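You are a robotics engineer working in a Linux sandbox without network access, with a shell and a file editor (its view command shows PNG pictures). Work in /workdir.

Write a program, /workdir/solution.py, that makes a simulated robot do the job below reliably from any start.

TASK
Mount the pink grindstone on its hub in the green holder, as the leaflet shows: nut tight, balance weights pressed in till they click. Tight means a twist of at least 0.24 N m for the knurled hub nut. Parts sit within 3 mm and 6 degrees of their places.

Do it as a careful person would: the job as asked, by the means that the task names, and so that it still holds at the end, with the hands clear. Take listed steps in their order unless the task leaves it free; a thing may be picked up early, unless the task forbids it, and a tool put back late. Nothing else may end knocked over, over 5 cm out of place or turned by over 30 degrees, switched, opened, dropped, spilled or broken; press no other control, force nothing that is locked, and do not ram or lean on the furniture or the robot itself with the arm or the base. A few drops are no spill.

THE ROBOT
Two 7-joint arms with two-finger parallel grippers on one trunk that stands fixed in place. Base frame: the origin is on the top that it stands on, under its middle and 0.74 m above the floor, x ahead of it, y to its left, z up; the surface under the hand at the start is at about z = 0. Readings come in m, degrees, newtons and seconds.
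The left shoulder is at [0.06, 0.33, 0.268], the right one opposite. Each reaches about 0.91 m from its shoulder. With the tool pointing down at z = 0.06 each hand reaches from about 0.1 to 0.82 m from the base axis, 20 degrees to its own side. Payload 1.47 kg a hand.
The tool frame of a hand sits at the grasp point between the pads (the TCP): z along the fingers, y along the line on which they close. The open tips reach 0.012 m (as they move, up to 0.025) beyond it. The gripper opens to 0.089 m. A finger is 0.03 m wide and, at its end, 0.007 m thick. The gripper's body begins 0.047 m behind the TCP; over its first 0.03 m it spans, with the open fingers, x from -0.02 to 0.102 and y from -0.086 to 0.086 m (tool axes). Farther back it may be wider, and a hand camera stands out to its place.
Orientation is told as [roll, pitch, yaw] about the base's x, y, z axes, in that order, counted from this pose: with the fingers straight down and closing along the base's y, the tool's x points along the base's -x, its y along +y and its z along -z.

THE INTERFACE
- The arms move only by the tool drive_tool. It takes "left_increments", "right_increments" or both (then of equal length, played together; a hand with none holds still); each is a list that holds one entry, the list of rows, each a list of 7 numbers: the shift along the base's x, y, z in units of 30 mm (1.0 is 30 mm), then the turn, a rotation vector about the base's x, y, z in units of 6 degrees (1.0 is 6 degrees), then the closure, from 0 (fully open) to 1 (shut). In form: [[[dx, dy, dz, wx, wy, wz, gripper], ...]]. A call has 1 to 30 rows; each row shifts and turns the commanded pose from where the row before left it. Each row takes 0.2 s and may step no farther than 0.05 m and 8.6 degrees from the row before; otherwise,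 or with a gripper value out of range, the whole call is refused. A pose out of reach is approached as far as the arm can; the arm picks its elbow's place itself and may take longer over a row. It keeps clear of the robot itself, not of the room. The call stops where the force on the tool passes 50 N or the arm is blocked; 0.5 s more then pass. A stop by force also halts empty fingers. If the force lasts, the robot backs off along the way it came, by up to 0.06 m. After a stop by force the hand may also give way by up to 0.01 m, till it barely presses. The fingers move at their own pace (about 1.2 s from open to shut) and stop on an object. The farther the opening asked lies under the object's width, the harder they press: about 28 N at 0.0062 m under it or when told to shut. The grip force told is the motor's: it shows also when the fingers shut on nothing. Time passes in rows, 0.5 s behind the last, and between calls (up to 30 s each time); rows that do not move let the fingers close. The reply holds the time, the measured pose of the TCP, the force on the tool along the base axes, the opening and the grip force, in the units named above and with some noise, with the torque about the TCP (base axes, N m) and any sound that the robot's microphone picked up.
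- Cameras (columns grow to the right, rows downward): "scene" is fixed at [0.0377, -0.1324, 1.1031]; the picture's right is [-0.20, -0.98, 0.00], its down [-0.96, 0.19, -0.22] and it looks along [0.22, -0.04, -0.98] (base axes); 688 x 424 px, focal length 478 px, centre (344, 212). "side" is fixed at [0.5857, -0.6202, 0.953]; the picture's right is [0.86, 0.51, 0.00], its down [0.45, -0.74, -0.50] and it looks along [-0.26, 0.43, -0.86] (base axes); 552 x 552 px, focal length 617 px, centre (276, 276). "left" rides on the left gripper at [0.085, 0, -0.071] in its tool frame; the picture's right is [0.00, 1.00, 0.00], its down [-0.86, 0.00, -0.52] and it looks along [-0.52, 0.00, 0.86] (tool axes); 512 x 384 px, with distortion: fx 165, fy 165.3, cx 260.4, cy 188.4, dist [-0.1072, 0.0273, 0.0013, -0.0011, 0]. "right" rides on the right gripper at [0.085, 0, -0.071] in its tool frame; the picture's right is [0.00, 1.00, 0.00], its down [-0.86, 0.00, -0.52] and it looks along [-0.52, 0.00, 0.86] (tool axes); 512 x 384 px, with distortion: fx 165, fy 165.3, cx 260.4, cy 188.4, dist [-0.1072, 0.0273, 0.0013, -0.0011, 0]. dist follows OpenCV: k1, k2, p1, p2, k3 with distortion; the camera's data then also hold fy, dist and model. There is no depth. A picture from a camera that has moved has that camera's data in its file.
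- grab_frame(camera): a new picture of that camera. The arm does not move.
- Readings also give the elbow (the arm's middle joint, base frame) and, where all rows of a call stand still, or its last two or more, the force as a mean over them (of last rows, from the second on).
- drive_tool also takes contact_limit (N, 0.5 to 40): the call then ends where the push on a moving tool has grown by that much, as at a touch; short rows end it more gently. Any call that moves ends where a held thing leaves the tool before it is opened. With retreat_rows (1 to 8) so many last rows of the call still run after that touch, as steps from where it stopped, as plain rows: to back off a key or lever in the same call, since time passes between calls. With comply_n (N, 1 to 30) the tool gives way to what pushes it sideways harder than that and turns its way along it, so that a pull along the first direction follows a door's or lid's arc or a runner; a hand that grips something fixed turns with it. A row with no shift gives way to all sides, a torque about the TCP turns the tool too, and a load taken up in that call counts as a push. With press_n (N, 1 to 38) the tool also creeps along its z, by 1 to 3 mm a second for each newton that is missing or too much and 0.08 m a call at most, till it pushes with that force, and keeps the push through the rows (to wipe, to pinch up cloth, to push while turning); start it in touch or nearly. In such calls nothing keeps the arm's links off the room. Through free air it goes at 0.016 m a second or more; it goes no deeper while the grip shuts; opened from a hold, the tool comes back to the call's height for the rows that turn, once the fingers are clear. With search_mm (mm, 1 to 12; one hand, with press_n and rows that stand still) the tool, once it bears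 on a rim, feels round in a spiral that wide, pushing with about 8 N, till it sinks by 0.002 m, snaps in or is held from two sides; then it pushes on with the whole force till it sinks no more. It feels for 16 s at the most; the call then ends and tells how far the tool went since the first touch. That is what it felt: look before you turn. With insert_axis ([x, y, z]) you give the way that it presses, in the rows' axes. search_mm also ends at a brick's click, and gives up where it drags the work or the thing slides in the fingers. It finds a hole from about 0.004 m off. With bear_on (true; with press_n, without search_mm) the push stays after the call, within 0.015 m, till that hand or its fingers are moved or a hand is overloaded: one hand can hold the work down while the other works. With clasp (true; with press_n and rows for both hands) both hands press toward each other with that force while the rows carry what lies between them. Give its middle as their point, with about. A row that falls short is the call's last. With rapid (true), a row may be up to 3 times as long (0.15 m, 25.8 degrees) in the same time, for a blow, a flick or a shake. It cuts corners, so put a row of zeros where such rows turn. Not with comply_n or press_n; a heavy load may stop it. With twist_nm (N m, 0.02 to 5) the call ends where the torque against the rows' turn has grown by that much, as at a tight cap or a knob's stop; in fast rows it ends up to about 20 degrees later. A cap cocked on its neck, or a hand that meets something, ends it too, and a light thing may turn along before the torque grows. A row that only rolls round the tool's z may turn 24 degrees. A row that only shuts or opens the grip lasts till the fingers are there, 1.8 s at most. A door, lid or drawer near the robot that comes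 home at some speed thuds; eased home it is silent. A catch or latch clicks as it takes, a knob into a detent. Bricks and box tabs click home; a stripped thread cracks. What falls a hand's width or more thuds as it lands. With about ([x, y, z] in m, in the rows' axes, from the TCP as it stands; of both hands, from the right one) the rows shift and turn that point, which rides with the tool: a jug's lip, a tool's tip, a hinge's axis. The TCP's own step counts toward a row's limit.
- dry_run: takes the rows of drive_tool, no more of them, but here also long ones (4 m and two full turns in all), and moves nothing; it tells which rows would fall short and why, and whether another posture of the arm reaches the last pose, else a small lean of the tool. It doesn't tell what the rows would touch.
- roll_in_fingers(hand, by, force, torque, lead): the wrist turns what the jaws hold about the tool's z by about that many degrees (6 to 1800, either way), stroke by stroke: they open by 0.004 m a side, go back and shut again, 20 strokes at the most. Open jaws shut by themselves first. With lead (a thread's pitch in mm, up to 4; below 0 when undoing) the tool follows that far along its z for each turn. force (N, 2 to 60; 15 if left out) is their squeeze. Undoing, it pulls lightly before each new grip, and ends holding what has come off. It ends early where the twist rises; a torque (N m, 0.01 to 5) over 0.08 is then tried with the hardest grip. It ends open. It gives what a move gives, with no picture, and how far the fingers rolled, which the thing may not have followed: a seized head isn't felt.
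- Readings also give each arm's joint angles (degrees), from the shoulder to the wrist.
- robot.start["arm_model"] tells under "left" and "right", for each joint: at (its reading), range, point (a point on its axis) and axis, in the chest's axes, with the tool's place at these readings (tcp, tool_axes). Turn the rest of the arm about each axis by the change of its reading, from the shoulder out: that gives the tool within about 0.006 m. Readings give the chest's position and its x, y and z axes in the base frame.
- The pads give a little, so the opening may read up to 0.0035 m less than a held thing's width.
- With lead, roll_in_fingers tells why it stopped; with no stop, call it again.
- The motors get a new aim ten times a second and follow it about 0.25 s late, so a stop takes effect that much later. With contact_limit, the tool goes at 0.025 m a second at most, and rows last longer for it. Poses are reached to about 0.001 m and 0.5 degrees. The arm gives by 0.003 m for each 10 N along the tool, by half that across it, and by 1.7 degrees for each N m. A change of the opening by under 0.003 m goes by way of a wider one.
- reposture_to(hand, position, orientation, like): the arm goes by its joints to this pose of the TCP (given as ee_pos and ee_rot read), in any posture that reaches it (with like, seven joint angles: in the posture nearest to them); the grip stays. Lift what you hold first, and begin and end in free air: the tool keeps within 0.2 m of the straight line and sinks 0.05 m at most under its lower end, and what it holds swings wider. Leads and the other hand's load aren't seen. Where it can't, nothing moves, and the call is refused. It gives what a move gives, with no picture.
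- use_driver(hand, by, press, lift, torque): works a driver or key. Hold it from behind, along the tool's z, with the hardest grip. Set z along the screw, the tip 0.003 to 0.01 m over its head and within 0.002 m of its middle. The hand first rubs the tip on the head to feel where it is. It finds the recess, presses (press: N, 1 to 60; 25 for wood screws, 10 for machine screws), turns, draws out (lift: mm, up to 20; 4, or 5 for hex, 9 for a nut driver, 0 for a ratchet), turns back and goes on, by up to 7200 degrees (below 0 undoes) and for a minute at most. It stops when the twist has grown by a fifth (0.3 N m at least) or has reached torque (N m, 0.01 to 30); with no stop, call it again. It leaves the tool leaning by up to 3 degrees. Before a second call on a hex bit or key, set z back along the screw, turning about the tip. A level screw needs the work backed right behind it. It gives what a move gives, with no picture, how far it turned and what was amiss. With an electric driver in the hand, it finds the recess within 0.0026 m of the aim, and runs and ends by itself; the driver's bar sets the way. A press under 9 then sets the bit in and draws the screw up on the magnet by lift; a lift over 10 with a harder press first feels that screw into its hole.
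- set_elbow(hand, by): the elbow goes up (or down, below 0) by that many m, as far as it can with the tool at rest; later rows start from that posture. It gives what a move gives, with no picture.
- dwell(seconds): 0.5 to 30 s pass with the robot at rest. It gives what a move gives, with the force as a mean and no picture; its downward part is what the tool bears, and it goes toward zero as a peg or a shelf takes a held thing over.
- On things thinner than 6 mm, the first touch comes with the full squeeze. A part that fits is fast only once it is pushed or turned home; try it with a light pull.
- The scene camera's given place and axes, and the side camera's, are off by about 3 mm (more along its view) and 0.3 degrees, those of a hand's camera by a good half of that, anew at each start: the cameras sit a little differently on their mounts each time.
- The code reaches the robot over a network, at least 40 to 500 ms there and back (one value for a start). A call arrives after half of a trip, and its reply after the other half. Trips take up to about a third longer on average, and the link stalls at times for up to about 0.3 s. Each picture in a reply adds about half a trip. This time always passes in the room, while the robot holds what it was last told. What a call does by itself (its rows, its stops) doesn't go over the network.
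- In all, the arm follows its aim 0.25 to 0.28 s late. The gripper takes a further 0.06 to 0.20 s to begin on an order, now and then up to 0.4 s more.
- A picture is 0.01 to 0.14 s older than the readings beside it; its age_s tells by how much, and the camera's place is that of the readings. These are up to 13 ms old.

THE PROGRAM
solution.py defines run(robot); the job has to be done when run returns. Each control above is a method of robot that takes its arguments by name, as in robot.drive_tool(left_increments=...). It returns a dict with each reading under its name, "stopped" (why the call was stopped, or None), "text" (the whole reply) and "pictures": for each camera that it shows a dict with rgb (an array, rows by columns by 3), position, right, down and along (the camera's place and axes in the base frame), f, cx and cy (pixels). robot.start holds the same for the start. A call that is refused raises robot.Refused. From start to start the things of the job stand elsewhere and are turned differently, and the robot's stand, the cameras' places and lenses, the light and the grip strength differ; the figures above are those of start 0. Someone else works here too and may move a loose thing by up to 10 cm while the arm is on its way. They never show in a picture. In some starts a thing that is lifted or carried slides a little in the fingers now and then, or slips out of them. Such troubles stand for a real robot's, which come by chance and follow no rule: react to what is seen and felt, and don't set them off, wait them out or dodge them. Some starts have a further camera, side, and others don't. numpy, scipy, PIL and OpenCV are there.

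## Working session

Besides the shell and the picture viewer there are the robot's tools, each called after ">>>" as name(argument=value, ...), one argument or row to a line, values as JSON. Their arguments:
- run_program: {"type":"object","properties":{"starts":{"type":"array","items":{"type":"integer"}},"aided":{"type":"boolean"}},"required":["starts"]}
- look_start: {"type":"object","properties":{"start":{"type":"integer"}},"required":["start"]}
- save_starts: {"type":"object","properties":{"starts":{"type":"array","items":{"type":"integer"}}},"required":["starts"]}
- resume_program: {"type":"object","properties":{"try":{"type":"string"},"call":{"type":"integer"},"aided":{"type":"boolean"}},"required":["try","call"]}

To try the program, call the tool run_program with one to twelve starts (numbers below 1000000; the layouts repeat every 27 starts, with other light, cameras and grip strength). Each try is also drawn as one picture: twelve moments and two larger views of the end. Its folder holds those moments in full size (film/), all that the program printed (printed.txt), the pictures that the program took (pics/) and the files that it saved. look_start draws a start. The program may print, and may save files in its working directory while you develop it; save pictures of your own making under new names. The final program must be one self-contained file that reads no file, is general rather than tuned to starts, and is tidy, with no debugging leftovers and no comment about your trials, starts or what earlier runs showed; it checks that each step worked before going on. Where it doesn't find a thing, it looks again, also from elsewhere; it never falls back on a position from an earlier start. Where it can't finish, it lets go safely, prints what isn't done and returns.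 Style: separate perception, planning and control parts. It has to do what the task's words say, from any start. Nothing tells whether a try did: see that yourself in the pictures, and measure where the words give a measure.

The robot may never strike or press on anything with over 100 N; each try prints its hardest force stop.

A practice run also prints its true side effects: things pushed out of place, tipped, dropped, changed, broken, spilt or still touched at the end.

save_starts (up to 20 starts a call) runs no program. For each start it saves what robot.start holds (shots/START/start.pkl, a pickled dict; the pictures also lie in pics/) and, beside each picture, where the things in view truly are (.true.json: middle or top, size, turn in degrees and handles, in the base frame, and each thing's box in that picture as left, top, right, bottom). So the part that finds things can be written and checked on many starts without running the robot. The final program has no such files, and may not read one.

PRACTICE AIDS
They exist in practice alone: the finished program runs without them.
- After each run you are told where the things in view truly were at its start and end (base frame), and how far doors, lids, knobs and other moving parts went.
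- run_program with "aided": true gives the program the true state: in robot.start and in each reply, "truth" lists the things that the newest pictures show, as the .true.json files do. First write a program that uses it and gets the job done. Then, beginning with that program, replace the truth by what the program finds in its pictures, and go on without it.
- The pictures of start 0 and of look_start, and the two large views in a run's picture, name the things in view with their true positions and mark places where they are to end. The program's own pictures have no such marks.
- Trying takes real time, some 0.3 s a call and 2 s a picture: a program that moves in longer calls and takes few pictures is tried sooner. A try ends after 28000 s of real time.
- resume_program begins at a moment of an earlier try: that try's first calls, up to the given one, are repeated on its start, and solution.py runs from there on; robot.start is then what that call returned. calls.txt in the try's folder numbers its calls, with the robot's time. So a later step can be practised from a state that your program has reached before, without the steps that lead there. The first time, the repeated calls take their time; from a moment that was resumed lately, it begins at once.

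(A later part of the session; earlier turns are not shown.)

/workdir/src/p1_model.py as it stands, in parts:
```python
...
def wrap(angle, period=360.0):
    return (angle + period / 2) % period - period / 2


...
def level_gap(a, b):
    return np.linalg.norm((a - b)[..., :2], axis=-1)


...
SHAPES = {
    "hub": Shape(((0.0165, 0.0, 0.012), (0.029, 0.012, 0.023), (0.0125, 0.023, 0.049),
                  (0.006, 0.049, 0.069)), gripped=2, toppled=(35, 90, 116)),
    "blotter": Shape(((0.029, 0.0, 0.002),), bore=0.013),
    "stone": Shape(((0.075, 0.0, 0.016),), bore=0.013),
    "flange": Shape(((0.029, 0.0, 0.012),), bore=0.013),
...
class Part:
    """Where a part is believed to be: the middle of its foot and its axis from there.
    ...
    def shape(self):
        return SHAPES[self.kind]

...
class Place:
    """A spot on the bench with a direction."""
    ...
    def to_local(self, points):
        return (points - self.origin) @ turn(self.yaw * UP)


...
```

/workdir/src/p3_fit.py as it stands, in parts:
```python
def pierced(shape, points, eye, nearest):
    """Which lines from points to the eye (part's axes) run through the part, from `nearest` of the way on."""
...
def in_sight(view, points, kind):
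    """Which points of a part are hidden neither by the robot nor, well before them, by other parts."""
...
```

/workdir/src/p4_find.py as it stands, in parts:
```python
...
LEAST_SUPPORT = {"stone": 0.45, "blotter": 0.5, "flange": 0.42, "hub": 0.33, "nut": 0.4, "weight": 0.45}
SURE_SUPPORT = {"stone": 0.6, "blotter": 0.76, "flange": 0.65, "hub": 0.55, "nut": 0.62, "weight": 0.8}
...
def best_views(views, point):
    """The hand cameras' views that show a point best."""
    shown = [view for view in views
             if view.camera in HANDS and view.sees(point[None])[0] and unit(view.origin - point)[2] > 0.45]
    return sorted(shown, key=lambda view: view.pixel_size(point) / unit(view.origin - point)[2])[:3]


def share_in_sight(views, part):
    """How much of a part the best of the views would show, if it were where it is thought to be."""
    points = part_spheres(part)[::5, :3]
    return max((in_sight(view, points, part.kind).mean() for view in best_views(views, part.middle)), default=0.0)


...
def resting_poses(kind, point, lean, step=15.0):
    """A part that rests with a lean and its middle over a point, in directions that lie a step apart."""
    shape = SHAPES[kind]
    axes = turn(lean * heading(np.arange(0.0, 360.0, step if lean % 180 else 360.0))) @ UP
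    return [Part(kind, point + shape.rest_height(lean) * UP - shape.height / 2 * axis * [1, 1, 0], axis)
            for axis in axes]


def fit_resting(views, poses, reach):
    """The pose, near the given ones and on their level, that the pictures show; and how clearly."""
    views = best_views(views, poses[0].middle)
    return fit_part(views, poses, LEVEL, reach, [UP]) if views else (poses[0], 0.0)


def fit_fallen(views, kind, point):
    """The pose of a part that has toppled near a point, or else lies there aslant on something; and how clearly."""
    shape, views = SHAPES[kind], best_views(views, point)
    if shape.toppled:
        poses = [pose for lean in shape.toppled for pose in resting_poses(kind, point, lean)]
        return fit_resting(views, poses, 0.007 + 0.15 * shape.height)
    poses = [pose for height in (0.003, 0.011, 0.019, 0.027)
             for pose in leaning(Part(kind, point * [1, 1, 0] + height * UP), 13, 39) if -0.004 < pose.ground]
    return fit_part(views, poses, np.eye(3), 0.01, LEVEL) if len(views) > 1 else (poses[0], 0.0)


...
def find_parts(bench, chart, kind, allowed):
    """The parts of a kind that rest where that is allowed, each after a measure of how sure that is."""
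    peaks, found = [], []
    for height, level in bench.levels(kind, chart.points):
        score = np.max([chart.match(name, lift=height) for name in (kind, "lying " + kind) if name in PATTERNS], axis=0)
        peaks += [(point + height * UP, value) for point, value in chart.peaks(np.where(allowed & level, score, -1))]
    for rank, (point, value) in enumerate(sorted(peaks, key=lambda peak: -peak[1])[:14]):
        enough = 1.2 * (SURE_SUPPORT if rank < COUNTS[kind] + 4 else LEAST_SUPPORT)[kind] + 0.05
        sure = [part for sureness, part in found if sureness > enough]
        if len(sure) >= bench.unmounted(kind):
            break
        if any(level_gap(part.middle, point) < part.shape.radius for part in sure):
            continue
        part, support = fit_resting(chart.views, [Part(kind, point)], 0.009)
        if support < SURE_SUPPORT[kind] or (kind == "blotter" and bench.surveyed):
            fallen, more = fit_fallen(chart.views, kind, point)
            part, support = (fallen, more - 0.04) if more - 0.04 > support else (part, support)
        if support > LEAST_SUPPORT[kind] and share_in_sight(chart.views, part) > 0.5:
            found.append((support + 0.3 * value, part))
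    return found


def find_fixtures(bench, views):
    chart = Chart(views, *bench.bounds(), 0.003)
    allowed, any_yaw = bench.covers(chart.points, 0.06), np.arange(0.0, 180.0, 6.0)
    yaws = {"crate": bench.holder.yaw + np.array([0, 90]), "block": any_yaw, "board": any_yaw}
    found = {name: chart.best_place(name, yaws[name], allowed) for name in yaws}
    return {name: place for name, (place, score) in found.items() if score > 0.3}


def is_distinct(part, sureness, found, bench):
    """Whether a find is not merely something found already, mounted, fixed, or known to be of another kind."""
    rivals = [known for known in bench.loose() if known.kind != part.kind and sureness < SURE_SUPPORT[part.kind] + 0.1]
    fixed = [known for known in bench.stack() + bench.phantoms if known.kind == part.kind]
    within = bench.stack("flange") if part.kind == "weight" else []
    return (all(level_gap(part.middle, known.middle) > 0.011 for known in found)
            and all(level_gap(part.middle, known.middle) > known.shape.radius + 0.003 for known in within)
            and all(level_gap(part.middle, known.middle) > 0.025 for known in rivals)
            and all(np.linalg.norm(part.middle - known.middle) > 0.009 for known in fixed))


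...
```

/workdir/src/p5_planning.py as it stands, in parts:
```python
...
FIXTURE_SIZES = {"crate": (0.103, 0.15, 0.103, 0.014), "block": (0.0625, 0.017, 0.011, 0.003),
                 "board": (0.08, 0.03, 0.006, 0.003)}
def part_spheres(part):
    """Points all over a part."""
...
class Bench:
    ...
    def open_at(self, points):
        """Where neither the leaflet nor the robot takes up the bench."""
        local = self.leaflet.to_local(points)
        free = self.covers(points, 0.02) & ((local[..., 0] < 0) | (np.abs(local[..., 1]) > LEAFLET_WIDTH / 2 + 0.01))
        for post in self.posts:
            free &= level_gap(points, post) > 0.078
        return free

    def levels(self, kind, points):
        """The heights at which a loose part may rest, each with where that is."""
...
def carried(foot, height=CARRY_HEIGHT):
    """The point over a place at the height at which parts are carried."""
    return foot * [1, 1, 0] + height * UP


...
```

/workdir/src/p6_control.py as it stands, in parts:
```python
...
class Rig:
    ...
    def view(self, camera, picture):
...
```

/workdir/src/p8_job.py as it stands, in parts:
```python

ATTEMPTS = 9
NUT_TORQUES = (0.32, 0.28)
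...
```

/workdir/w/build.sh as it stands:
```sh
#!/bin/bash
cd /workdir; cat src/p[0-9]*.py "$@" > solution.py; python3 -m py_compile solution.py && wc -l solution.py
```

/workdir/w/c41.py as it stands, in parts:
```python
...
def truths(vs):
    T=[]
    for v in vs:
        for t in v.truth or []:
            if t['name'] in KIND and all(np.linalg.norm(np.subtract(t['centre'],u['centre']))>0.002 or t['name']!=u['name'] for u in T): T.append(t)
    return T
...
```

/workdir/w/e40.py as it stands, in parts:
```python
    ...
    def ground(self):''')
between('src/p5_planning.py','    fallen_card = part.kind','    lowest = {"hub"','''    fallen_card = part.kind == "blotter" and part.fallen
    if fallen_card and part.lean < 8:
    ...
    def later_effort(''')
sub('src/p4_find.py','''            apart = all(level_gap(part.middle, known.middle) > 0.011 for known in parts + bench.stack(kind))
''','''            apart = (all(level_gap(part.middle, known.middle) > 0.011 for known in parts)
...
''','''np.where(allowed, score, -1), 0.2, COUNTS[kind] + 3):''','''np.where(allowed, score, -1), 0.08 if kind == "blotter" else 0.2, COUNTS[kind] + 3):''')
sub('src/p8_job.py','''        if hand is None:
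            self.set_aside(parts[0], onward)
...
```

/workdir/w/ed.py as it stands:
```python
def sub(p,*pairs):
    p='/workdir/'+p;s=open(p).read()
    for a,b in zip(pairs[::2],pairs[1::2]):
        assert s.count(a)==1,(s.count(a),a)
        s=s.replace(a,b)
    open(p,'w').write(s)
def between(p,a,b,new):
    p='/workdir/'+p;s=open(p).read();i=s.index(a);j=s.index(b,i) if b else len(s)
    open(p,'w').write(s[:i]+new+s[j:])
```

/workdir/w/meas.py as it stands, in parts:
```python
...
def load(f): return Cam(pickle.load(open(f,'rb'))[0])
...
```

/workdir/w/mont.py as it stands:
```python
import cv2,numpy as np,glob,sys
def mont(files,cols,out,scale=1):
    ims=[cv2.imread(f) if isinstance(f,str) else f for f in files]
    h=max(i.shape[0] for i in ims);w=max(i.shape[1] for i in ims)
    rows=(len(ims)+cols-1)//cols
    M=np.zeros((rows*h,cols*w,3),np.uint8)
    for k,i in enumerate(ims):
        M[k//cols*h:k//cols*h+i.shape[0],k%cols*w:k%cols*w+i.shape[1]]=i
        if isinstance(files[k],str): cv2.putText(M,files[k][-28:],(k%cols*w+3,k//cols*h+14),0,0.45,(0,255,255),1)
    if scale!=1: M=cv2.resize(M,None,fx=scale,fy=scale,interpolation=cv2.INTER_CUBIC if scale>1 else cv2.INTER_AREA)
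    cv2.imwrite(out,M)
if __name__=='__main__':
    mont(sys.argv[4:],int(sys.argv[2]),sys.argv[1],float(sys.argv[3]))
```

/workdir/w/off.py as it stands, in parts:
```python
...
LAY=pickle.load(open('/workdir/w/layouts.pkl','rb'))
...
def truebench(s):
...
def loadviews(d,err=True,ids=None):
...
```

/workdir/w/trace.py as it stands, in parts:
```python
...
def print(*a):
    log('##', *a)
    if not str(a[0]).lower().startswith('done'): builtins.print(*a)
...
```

```bash
cd /workdir/w; python3 - <<'EOF'
from ed import *
sub('src/p4_find.py',
'''def share_in_sight(views, part):
    """How much of a part the best of the views would show, if it were where it is thought to be."""
    points = part_spheres(part)[::5, :3]
    return max((in_sight(view, points, part.kind).mean() for view in best_views(views, part.middle)), default=0.0)
''',
'''def share_in_sight(views, part, count=1):
    """How much of a part so many of the views would show, if it were where it is thought to be."""
    points = part_spheres(part)[::5, :3]
    shares = [in_sight(view, points, part.kind).mean() for view in best_views(views, part.middle)]
    return sorted(shares + [0.0] * count)[-count]
''',
'''        if support > LEAST_SUPPORT[kind] and share_in_sight(chart.views, part) > 0.5:
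''',
'''        witnesses = 1 if support > SURE_SUPPORT[kind] else 2
        if support > LEAST_SUPPORT[kind] and share_in_sight(chart.views, part, witnesses) > 0.5:
''',
'''    if shape.toppled:
        poses = [pose for lean in shape.toppled for pose in resting_poses(kind, point, lean)]
        return fit_resting(views, poses, 0.007 + 0.15 * shape.height)
''',
'''    if shape.toppled:
        part, support = fit_toppled(views, kind, point)
        if kind == "hub" and support > 0.75 * LEAST_SUPPORT[kind]:
            return fit_toppled(views, kind, carried(part.middle, point[2]))
        return part, support
''',
'''def fit_fallen(views, kind, point):
''',
'''def fit_toppled(views, kind, point):
    poses = [pose for lean in SHAPES[kind].toppled for pose in resting_poses(kind, point, lean)]
    return fit_resting(views, poses, 0.007 + 0.15 * SHAPES[kind].height)


def fit_fallen(views, kind, point):
''',
'''all(np.linalg.norm(part.middle - known.middle) > 0.009 for known in fixed))''',
'''all(np.linalg.norm(part.foot - known.foot) > 0.009 for known in fixed))''')
sub('src/p5_planning.py',
'''        """Where neither the leaflet nor the robot takes up the bench."""
''','''        """Where neither the leaflet, nor the robot, nor the crate takes up the bench."""
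''',
'''            free &= level_gap(points, post) > 0.078
''','''            free &= level_gap(points, post) > 0.078
        if crate := self.fixtures.get("crate"):
            free &= np.any(np.abs(crate.to_local(points)[..., :2]) > np.add(FIXTURE_SIZES["crate"][:2], 0.03), axis=-1)
''')
EOF
cat > c44.py <<'EOF'
from c41 import *
R=[r for f in sorted(glob.glob('cand_*.pkl')) for r in pickle.load(open(f,'rb'))]
for r in R:
    if r['kind']!='hub' or r['s']>0.55 or level_gap(r['local'],0)<0.09: continue
    vs,E=loadviews(r['d'],ids=r['ids']);p=Part('hub',r['foot'],r['axis']);T=[t for t in truths(vs) if 'wheel hub'==t['name']]
    q,s=fit_toppled(best_views(vs,p.middle),'hub',p.middle*[1,1,0])
    print(r['d'][-11:],r['ids'][0],(r['local']*1000).round(),'s%.2f e%.0f -> s%.2f e%.0f'%(r['s'],r['err']*1000,s-0.04,1000*np.linalg.norm(q.middle-T[0]['centre']) if T else 999),'share2 %.1f'%share_in_sight(vs,q,2))
EOF
OMP_NUM_THREADS=1 python3 c44.py
```

```text
035_start54 16 [95. 96. 34.] s0.54 e1 -> s0.33 e9 share2 1.0
035_start54 16 [ 230. -437.   38.] s0.38 e550 -> s0.25 e549 share2 0.6
035_start54 16 [426. 299.  38.] s0.37 e389 -> s0.39 e397 share2 0.0
035_start54 29 [ 84. 104.  34.] s0.53 e1 -> s0.35 e9 share2 1.0
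035_start54 29 [ 230. -438.   38.] s0.37 e561 -> s0.25 e560 share2 0.6
035_start55 20 [ 96. 172.  21.] s0.51 e21 -> s0.52 e21 share2 0.0
035_start55 24 [ 96. 154.  38.] s0.39 e4 -> s0.38 e4 share2 1.0
035_start56 23 [ 404. -321.   38.] s0.32 e425 -> s0.31 e428 share2 0.0
035_start56 23 [ 244. -302.   38.] s0.28 e364 -> s0.33 e353 share2 1.0
035_start56 49 [ 241. -368.   29.] s0.33 e430 -> s0.33 e440 share2 0.0
035_start56 49 [ 255. -287.   21.] s0.30 e350 -> s0.30 e366 share2 0.0
035_start56 49 [ 292. -262.   29.] s0.29 e331 -> s0.30 e331 share2 0.0
035_start56 49 [ 274. -343.   29.] s0.28 e408 -> s0.28 e409 share2 0.0
035_start56 49 [ 239. -323.   29.] s0.34 e385 -> s0.33 e403 share2 0.0
035_start56 49 [ 239. -317.   29.] s0.33 e379 -> s0.34 e385 share2 0.0
036_start55 20 [109. 169.  34.] s0.36 e11 -> s0.41 e18 share2 0.0
037_start66 70 [ 248. -284.   34.] s0.30 e378 -> s0.36 e387 share2 0.0
037_start66 70 [198. -18.  38.] s0.34 e200 -> s0.31 e183 share2 0.0
037_start66 97 [ 243. -407.   29.] s0.30 e475 -> s0.33 e490 share2 1.0
037_start66 115 [ 251. -524.   29.] s0.38 e581 -> s0.38 e581 share2 0.0
037_start66 115 [ 283. -489.   29.] s0.29 e565 -> s0.36 e585 share2 0.0
037_start66 115 [ 250. -495.   29.] s0.39 e554 -> s0.27 e576 share2 0.0
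037_start66 118 [ 93. 503.  38.] s0.44 e512 -> s0.44 e512 share2 0.0
037_start66 118 [ 82. 507.  38.] s0.33 e515 -> s0.45 e512 share2 0.0
037_start67 21 [128.  68.  21.] s0.28 e472 -> s0.29 e471 share2 0.0
037_start67 24 [ 243. -536.   38.] s0.32 e786 -> s0.32 e785 share2 0.0
037_start67 24 [-348.  -11.   21.] s0.34 e11 -> s0.35 e10 share2 1.0
037_start67 24 [ 288. -180.   21.] s0.30 e649 -> s0.30 e649 share2 0.9
037_start67 34 [-337.   -9.   21.] s0.39 e2 -> s0.38 e2 share2 1.0
037_start67 41 [-138. -142.   21.] s0.30 e2 -> s0.29 e2 share2 1.0
037_start67 44 [ 404. -320.   38.] s0.36 e573 -> s0.37 e577 share2 0.0
037_start67 44 [ 330. -248.   21.] s0.30 e482 -> s0.30 e482 share2 0.0
037_start67 44 [-138. -142.   21.] s0.45 e2 -> s0.45 e2 share2 1.0
037_start67 44 [ 247. -537.   38.] s0.32 e553 -> s0.33 e553 share2 0.0
037_start67 53 [ 242. -261.   21.] s0.29 e401 -> s0.34 e417 share2 1.0
037_start67 89 [-161. -145.   21.] s0.28 e21 -> s0.28 e21 share2 0.9
037_start67 89 [-139. -141.   21.] s0.38 e2 -> s0.38 e2 share2 0.9
037_start67 92 [-164. -141.   29.] s0.34 e25 -> s0.35 e25 share2 0.0
037_start67 92 [-138. -142.   21.] s0.40 e2 -> s0.40 e2 share2 0.6
037_start67 202 [129. -58.  21.] s0.30 e148 -> s0.30 e148 share2 0.0
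037_start67 202 [129. -58.  21.] s0.30 e148 -> s0.30 e148 share2 0.0
037_start67 220 [ 324. -265.   29.] s0.33 e420 -> s0.33 e413 share2 0.0
037_start67 220 [ 315. -265.   29.] s0.33 e413 -> s0.33 e420 share2 0.0
037_start67 220 [ 243. -373.   29.] s0.41 e446 -> s0.39 e443 share2 0.0
037_start67 220 [ 257. -289.   38.] s0.32 e388 -> s0.30 e390 share2 0.0
037_start67 244 [138. 294.  21.] s0.35 e328 -> s0.34 e327 share2 0.0
037_start69 24 [ 247. -281.   38.] s0.32 e458 -> s0.35 e474 share2 0.0
037_start69 24 [191.  61.  38.] s0.32 e402 -> s0.25 e397 share2 0.0
037_start69 24 [209.  19.  38.] s0.33 e404 -> s0.33 e404 share2 0.0
037_start69 34 [-218. -114.   21.] s0.38 e2 -> s0.39 e2 share2 1.0
037_start69 107 [-78. 101.  34.] s0.30 e1000 -> s0.22 e999 share2 1.0
037_start69 111 [-102.  121.   34.] s0.33 e1000 -> s0.21 e999 share2 0.9
037_start69 171 [ 248. -282.   38.] s0.31 e376 -> s0.39 e387 share2 0.0
037_start69 171 [ 213. -328.   21.] s0.29 e394 -> s0.30 e386 share2 0.2
037_start69 180 [212.  19.  38.] s0.39 e214 -> s0.40 e214 share2 0.0
037_start69 198 [ 377. -293.   21.] s0.29 e480 -> s0.28 e479 share2 0.0
037_start69 198 [ 245. -424.   29.] s0.29 e491 -> s0.29 e492 share2 1.0
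037_start69 207 [ 231. -439.   38.] s0.31 e497 -> s0.29 e497 share2 1.0
037_start69 207 [ 230. -438.   38.] s0.29 e496 -> s0.31 e496 share2 1.0
037_start70 20 [140. 160.  21.] s0.41 e1 -> s0.41 e1 share2 1.0
037_start70 24 [141. 160.  21.] s0.36 e1 -> s0.36 e1 share2 1.0
037_start70 28 [139. 161.  21.] s0.34 e2 -> s0.34 e2 share2 1.0
037_start70 31 [ 268. -355.   21.] s0.30 e531 -> s0.32 e529 share2 0.0
037_start70 31 [ 270. -354.   21.] s0.29 e529 -> s0.32 e533 share2 0.0
037_start70 31 [140. 161.  21.] s0.34 e2 -> s0.34 e2 share2 1.0
037_start70 40 [140. 160.  21.] s0.45 e2 -> s0.41 e2 share2 1.0
037_start70 40 [143. 135.  38.] s0.30 e31 -> s0.37 e9 share2 1.0
037_start70 49 [142. 160.  21.] s0.39 e1 -> s0.39 e1 share2 1.0
037_start70 53 [141. 161.  21.] s0.35 e1 -> s0.34 e1 share2 1.0
037_start70 111 [ 353. -263.   29.] s0.28 e473 -> s0.29 e472 share2 1.0
037_start70 114 [ 279. -409.   29.] s0.29 e585 -> s0.29 e567 share2 1.0
037_start70 114 [ 281. -440.   29.] s0.28 e616 -> s0.28 e604 share2 1.0
037_start72 28 [-293.  -13.   21.] s0.29 e8 -> s0.29 e8 share2 1.0
037_start72 31 [ 372. -264.   21.] s0.29 e717 -> s0.34 e708 share2 0.0
037_start72 31 [-294.   -6.   21.] s0.39 e2 -> s0.39 e2 share2 1.0
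037_start72 43 [-181.  134.   38.] s0.32 e182 -> s0.43 e163 share2 1.0
037_start72 61 [-305.  -17.   21.] s0.33 e14 -> s0.33 e14 share2 1.0
037_start72 64 [-296.   -5.   21.] s0.37 e2 -> s0.39 e1 share2 0.9
037_start72 96 [ 371. -266.   29.] s0.29 e716 -> s0.29 e701 share2 1.0
037_start72 96 [ 198. -296.   21.] s0.32 e573 -> s0.33 e567 share2 1.0
037_start72 126 [ 243. -405.   29.] s0.31 e671 -> s0.30 e686 share2 0.9
037_start72 126 [ 240. -351.   29.] s0.28 e638 -> s0.28 e638 share2 1.0
037_start72 135 [ 234. -439.   38.] s0.29 e685 -> s0.29 e673 share2 1.0
037_start72 144 [ 251. -525.   29.] s0.40 e755 -> s0.41 e750 share2 0.0
037_start72 144 [ 250. -511.   29.] s0.40 e744 -> s0.40 e728 share2 0.6
```

```bash
cd /workdir/w; grep -n "SHAPES = " -A14 ../src/p1_model.py; cat > c44.py <<'EOF'
from c41 import *
R=[r for f in sorted(glob.glob('cand_*.pkl')) for r in pickle.load(open(f,'rb'))]
_o=outline
def sil(view,part):
    P,D=_o(view,part);eye=(view.origin-part.foot)@part.frame
    k=~pierced(part.shape,P,eye,-1.0);return P[k],D[k]
for r in R:
    if r['kind']!='hub' or r['s']>0.52 or level_gap(r['local'],0)<0.09 or r['local'][0]>0.2: continue
    vs,E=loadviews(r['d'],ids=r['ids']);p=Part('hub',r['foot'],r['axis']);T=[t for t in truths(vs) if 'wheel hub'==t['name']]
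    if share_in_sight(vs,p,2)<0.5: continue
    o=''
    for step,outline in((7.5,_o),(15,sil),(7.5,sil)):
        t0=time.time();q,s=fit_resting(vs,[x for l in SHAPES['hub'].toppled for x in resting_poses('hub',p.middle*[1,1,0],l,step)],0.019)
        o+=' | s%.2f e%.0f %.1fs'%(s-0.04,1000*np.linalg.norm(q.middle-T[0]['centre']) if T else 999,time.time()-t0)
    print(r['d'][-11:],r['ids'][0],(r['local']*1000).round(),'s%.2f e%.0f'%(r['s'],r['err']*1000),o)
EOF
OMP_NUM_THREADS=1 python3 c44.py
```

```text
110:SHAPES = {
111-    "hub": Shape(((0.0165, 0.0, 0.012), (0.029, 0.012, 0.023), (0.0125, 0.023, 0.049),
112-                  (0.006, 0.049, 0.069)), gripped=2, toppled=(35, 90, 116)),
113-    "blotter": Shape(((0.029, 0.0, 0.002),), bore=0.013),
114-    "stone": Shape(((0.075, 0.0, 0.016),), bore=0.013),
115-    "flange": Shape(((0.029, 0.0, 0.012),), bore=0.013),
116-    "nut": Shape(((0.0145, 0.0, 0.018),), bore=0.0063, toppled=(90,)),
117-    "weight": Shape(((0.003, 0.0, 0.006), (0.006, 0.006, 0.023)), gripped=1, toppled=(90,)),
118-}
119-COUNTS = {"stone": 1, "blotter": 2, "flange": 1, "hub": 1, "nut": 1, "weight": 3}
120-STAND_HEIGHTS = {"stone": 0.030, "blotter": 0.020}
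121-
122-PLATE_HALF, PLATE_TOP = 0.055, 0.010
123-COLLAR_HALF, COLLAR_TOP = 0.0282, 0.044
124-HOLE_CIRCLE = 0.022
035_start55 24 [ 96. 154.  38.] s0.39 e4  | s0.39 e4 11.3s | s0.39 e4 6.2s | s0.39 e4 12.2s
037_start67 24 [-348.  -11.   21.] s0.34 e11  | s0.33 e11 5.9s | s0.33 e11 2.9s | s0.33 e11 5.7s
037_start67 34 [-337.   -9.   21.] s0.39 e2  | s0.38 e2 7.0s | s0.38 e2 3.5s | s0.38 e2 7.4s
037_start67 41 [-138. -142.   21.] s0.30 e2  | s0.29 e2 8.0s | s0.29 e2 3.6s | s0.29 e2 7.8s
037_start67 44 [-138. -142.   21.] s0.45 e2  | s0.46 e2 9.8s | s0.45 e2 4.8s | s0.46 e2 10.1s
037_start67 89 [-161. -145.   21.] s0.28 e21  | s0.27 e21 4.0s | s0.27 e21 2.1s | s0.27 e21 4.1s
037_start67 89 [-139. -141.   21.] s0.38 e2  | s0.38 e2 4.5s | s0.38 e2 2.4s | s0.38 e2 4.6s
037_start67 92 [-138. -142.   21.] s0.40 e2  | s0.37 e3 6.3s | s0.40 e2 3.1s | s0.37 e3 8.3s
037_start69 24 [191.  61.  38.] s0.32 e402  | s0.26 e398 6.4s | s0.25 e397 3.1s | s0.26 e398 6.5s
037_start69 34 [-218. -114.   21.] s0.38 e2  | s0.39 e2 17.5s | s0.39 e2 8.9s | s0.39 e2 16.7s
037_start69 107 [-78. 101.  34.] s0.30 e1000  | s0.23 e999 12.8s | s0.22 e999 6.4s | s0.23 e999 12.5s
037_start69 111 [-102.  121.   34.] s0.33 e1000  | s0.20 e999 9.4s | s0.22 e999 4.5s | s0.20 e999 8.6s
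037_start70 20 [140. 160.  21.] s0.41 e1  | s0.41 e2 10.0s | s0.41 e2 4.8s | s0.41 e2 9.7s
037_start70 24 [141. 160.  21.] s0.36 e1  | s0.36 e1 12.5s | s0.36 e1 6.3s | s0.36 e1 12.9s
037_start70 28 [139. 161.  21.] s0.34 e2  | s0.34 e2 8.0s | s0.34 e2 4.2s | s0.34 e2 8.2s
037_start70 31 [140. 161.  21.] s0.34 e2  | s0.34 e2 12.5s | s0.34 e2 6.3s | s0.34 e2 12.9s
037_start70 40 [140. 160.  21.] s0.45 e2  | s0.41 e2 7.7s | s0.41 e2 3.7s | s0.41 e2 7.1s
037_start70 40 [143. 135.  38.] s0.30 e31  | s0.37 e9 10.8s | s0.37 e9 5.6s | s0.37 e9 10.9s
037_start70 49 [142. 160.  21.] s0.39 e1  | s0.39 e1 10.4s | s0.39 e1 4.7s | s0.39 e1 9.4s
037_start70 53 [141. 161.  21.] s0.35 e1  | s0.35 e1 10.1s | s0.35 e1 4.7s | s0.35 e1 10.3s
037_start72 28 [-293.  -13.   21.] s0.29 e8  | s0.39 e2 10.4s | s0.28 e8 5.6s | s0.39 e2 10.9s
037_start72 31 [-294.   -6.   21.] s0.39 e2  | s0.39 e2 5.6s | s0.39 e2 2.7s | s0.39 e2 5.5s
037_start72 43 [-181.  134.   38.] s0.32 e182  | s0.42 e167 5.4s | s0.42 e162 2.7s | s0.42 e167 5.2s
037_start72 61 [-305.  -17.   21.] s0.33 e14  | s0.38 e2 5.8s | s0.33 e14 2.9s | s0.38 e2 5.8s
037_start72 64 [-296.   -5.   21.] s0.37 e2  | s0.42 e2 5.8s | s0.39 e1 3.0s | s0.42 e2 6.0s
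037_start72 96 [ 198. -296.   21.] s0.32 e573  | s0.34 e567 5.5s | s0.34 e567 2.8s | s0.34 e567 5.8s
```

```bash
cd /workdir/w; sed -i 's/for step,outline in((7.5,_o),(15,sil),(7.5,sil)):/for step,off.outline in((9,sil),):/; s/^from c41 import \*/from c41 import *\nimport off/' c44.py; OMP_NUM_THREADS=1 python3 c44.py
```

```text
035_start55 24 [ 96. 154.  38.] s0.39 e4  | s0.34 e7 6.5s
037_start67 24 [-348.  -11.   21.] s0.34 e11  | s0.33 e7 3.0s
037_start67 34 [-337.   -9.   21.] s0.39 e2  | s0.35 e18 4.1s
037_start67 41 [-138. -142.   21.] s0.30 e2  | s0.24 e18 3.9s
037_start67 44 [-138. -142.   21.] s0.45 e2  | s0.47 e2 4.9s
037_start67 89 [-161. -145.   21.] s0.28 e21  | s0.29 e2 2.2s
037_start67 89 [-139. -141.   21.] s0.38 e2  | s0.31 e2 2.6s
037_start67 92 [-138. -142.   21.] s0.40 e2  | s0.38 e2 3.0s
037_start69 24 [191.  61.  38.] s0.32 e402  | s0.21 e403 2.3s
037_start69 34 [-218. -114.   21.] s0.38 e2  | s0.37 e2 6.3s
037_start69 107 [-78. 101.  34.] s0.30 e1000  | s0.25 e999 5.8s
037_start69 111 [-102.  121.   34.] s0.33 e1000  | s0.29 e999 4.1s
037_start70 20 [140. 160.  21.] s0.41 e1  | s0.44 e2 4.9s
037_start70 24 [141. 160.  21.] s0.36 e1  | s0.36 e1 5.5s
037_start70 28 [139. 161.  21.] s0.34 e2  | s0.34 e17 3.1s
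037_start70 31 [140. 161.  21.] s0.34 e2  | s0.38 e2 4.4s
037_start70 40 [140. 160.  21.] s0.45 e2  | s0.43 e2 3.3s
037_start70 40 [143. 135.  38.] s0.30 e31  | s0.41 e26 4.5s
037_start70 49 [142. 160.  21.] s0.39 e1  | s0.41 e1 4.8s
037_start70 53 [141. 161.  21.] s0.35 e1  | s0.33 e1 5.6s
037_start72 28 [-293.  -13.   21.] s0.29 e8  | s0.35 e2 5.5s
037_start72 31 [-294.   -6.   21.] s0.39 e2  | s0.34 e16 3.3s
037_start72 43 [-181.  134.   38.] s0.32 e182  | s0.39 e175 3.1s
037_start72 61 [-305.  -17.   21.] s0.33 e14  | s0.31 e2 3.2s
037_start72 64 [-296.   -5.   21.] s0.37 e2  | s0.38 e2 3.2s
037_start72 96 [ 198. -296.   21.] s0.32 e573  | s0.29 e580 3.4s
```

```bash
cd /workdir/w; python3 - <<'EOF'
from ed import *
sub('src/p4_find.py',
'''    if shape.toppled:
        part, support = fit_toppled(views, kind, point)
        if kind == "hub" and support > 0.75 * LEAST_SUPPORT[kind]:
            return fit_toppled(views, kind, carried(part.middle, point[2]))
        return part, support
''',
'''    if shape.toppled:
        step = 7.5 if kind == "hub" else 15.0
        poses = [pose for lean in shape.toppled for pose in resting_poses(kind, point, lean, step)]
        return fit_resting(views, poses, 0.007 + 0.15 * shape.height)
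''',
'''def fit_toppled(views, kind, point):
    poses = [pose for lean in SHAPES[kind].toppled for pose in resting_poses(kind, point, lean)]
    return fit_resting(views, poses, 0.007 + 0.15 * SHAPES[kind].height)


''','')
sub('src/p8_job.py','ATTEMPTS = 9','ATTEMPTS = 12')
EOF
python3 - <<'EOF'
from off import *
m=[]
for s in LAY:
    b=truebench(s);c=b.fixtures['crate']
    m.append((round(float(min((np.abs(c.to_local(p.middle)[:2])-[.103,.15]).max() for p in b.parts)),3),s))
print(sorted(m)[:6])
EOF
```

```text
[(0.119, 8), (0.137, 24), (0.143, 18), (0.144, 4), (0.15, 6), (0.152, 11)]
```

```bash
cd /workdir/w; sed -i 's/np.add(FIXTURE_SIZES\["crate"\]\[:2\], 0.03), axis=-1)/np.add(FIXTURE_SIZES["crate"][:2], 0.04), axis=-1)/' ../src/p5_planning.py; cat > c45.py <<'EOF'
from off import *
A=[]
for d in sorted(glob.glob('/workdir/runs/0[1-3]*'))[int(sys.argv[1])::2]:
    if not os.path.exists(d+'/calib.pkl') or d[-11:-8]<'018' and d[-11]=='0': continue
    try: V,E=loadviews(d,ids=range(24))
    except Exception as e: continue
    V=[v for v in V if 'survey' in v.tag or 'find_bench' in v.tag]
    if len(V)<12: continue
    b=truebench(int(d.split('start')[1])%27);b.holder=Place(*E['holder'])
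    f=find_fixtures(b,V);c=f.get('crate')
    if c is None or len(f)<3: print(d,list(f))
    if c: A.append([*b.holder.to_local(c.origin)[:2],wrap(c.yaw-b.holder.yaw,180)])
print(len(A),np.min(A,0),np.max(A,0))
EOF
export OMP_NUM_THREADS=1; python3 c45.py 0 & python3 c45.py 1; wait
```

```text
57 [ 0.311 -0.464  0.   ] [ 0.35  -0.394  0.   ]
57 [ 0.299 -0.444  0.   ] [ 0.35  -0.398  0.   ]
```

```bash
cd /workdir; w/build.sh w/dbg.py w/trace.py; awk 'length>120' src/*
```

```text
2613 solution.py
```

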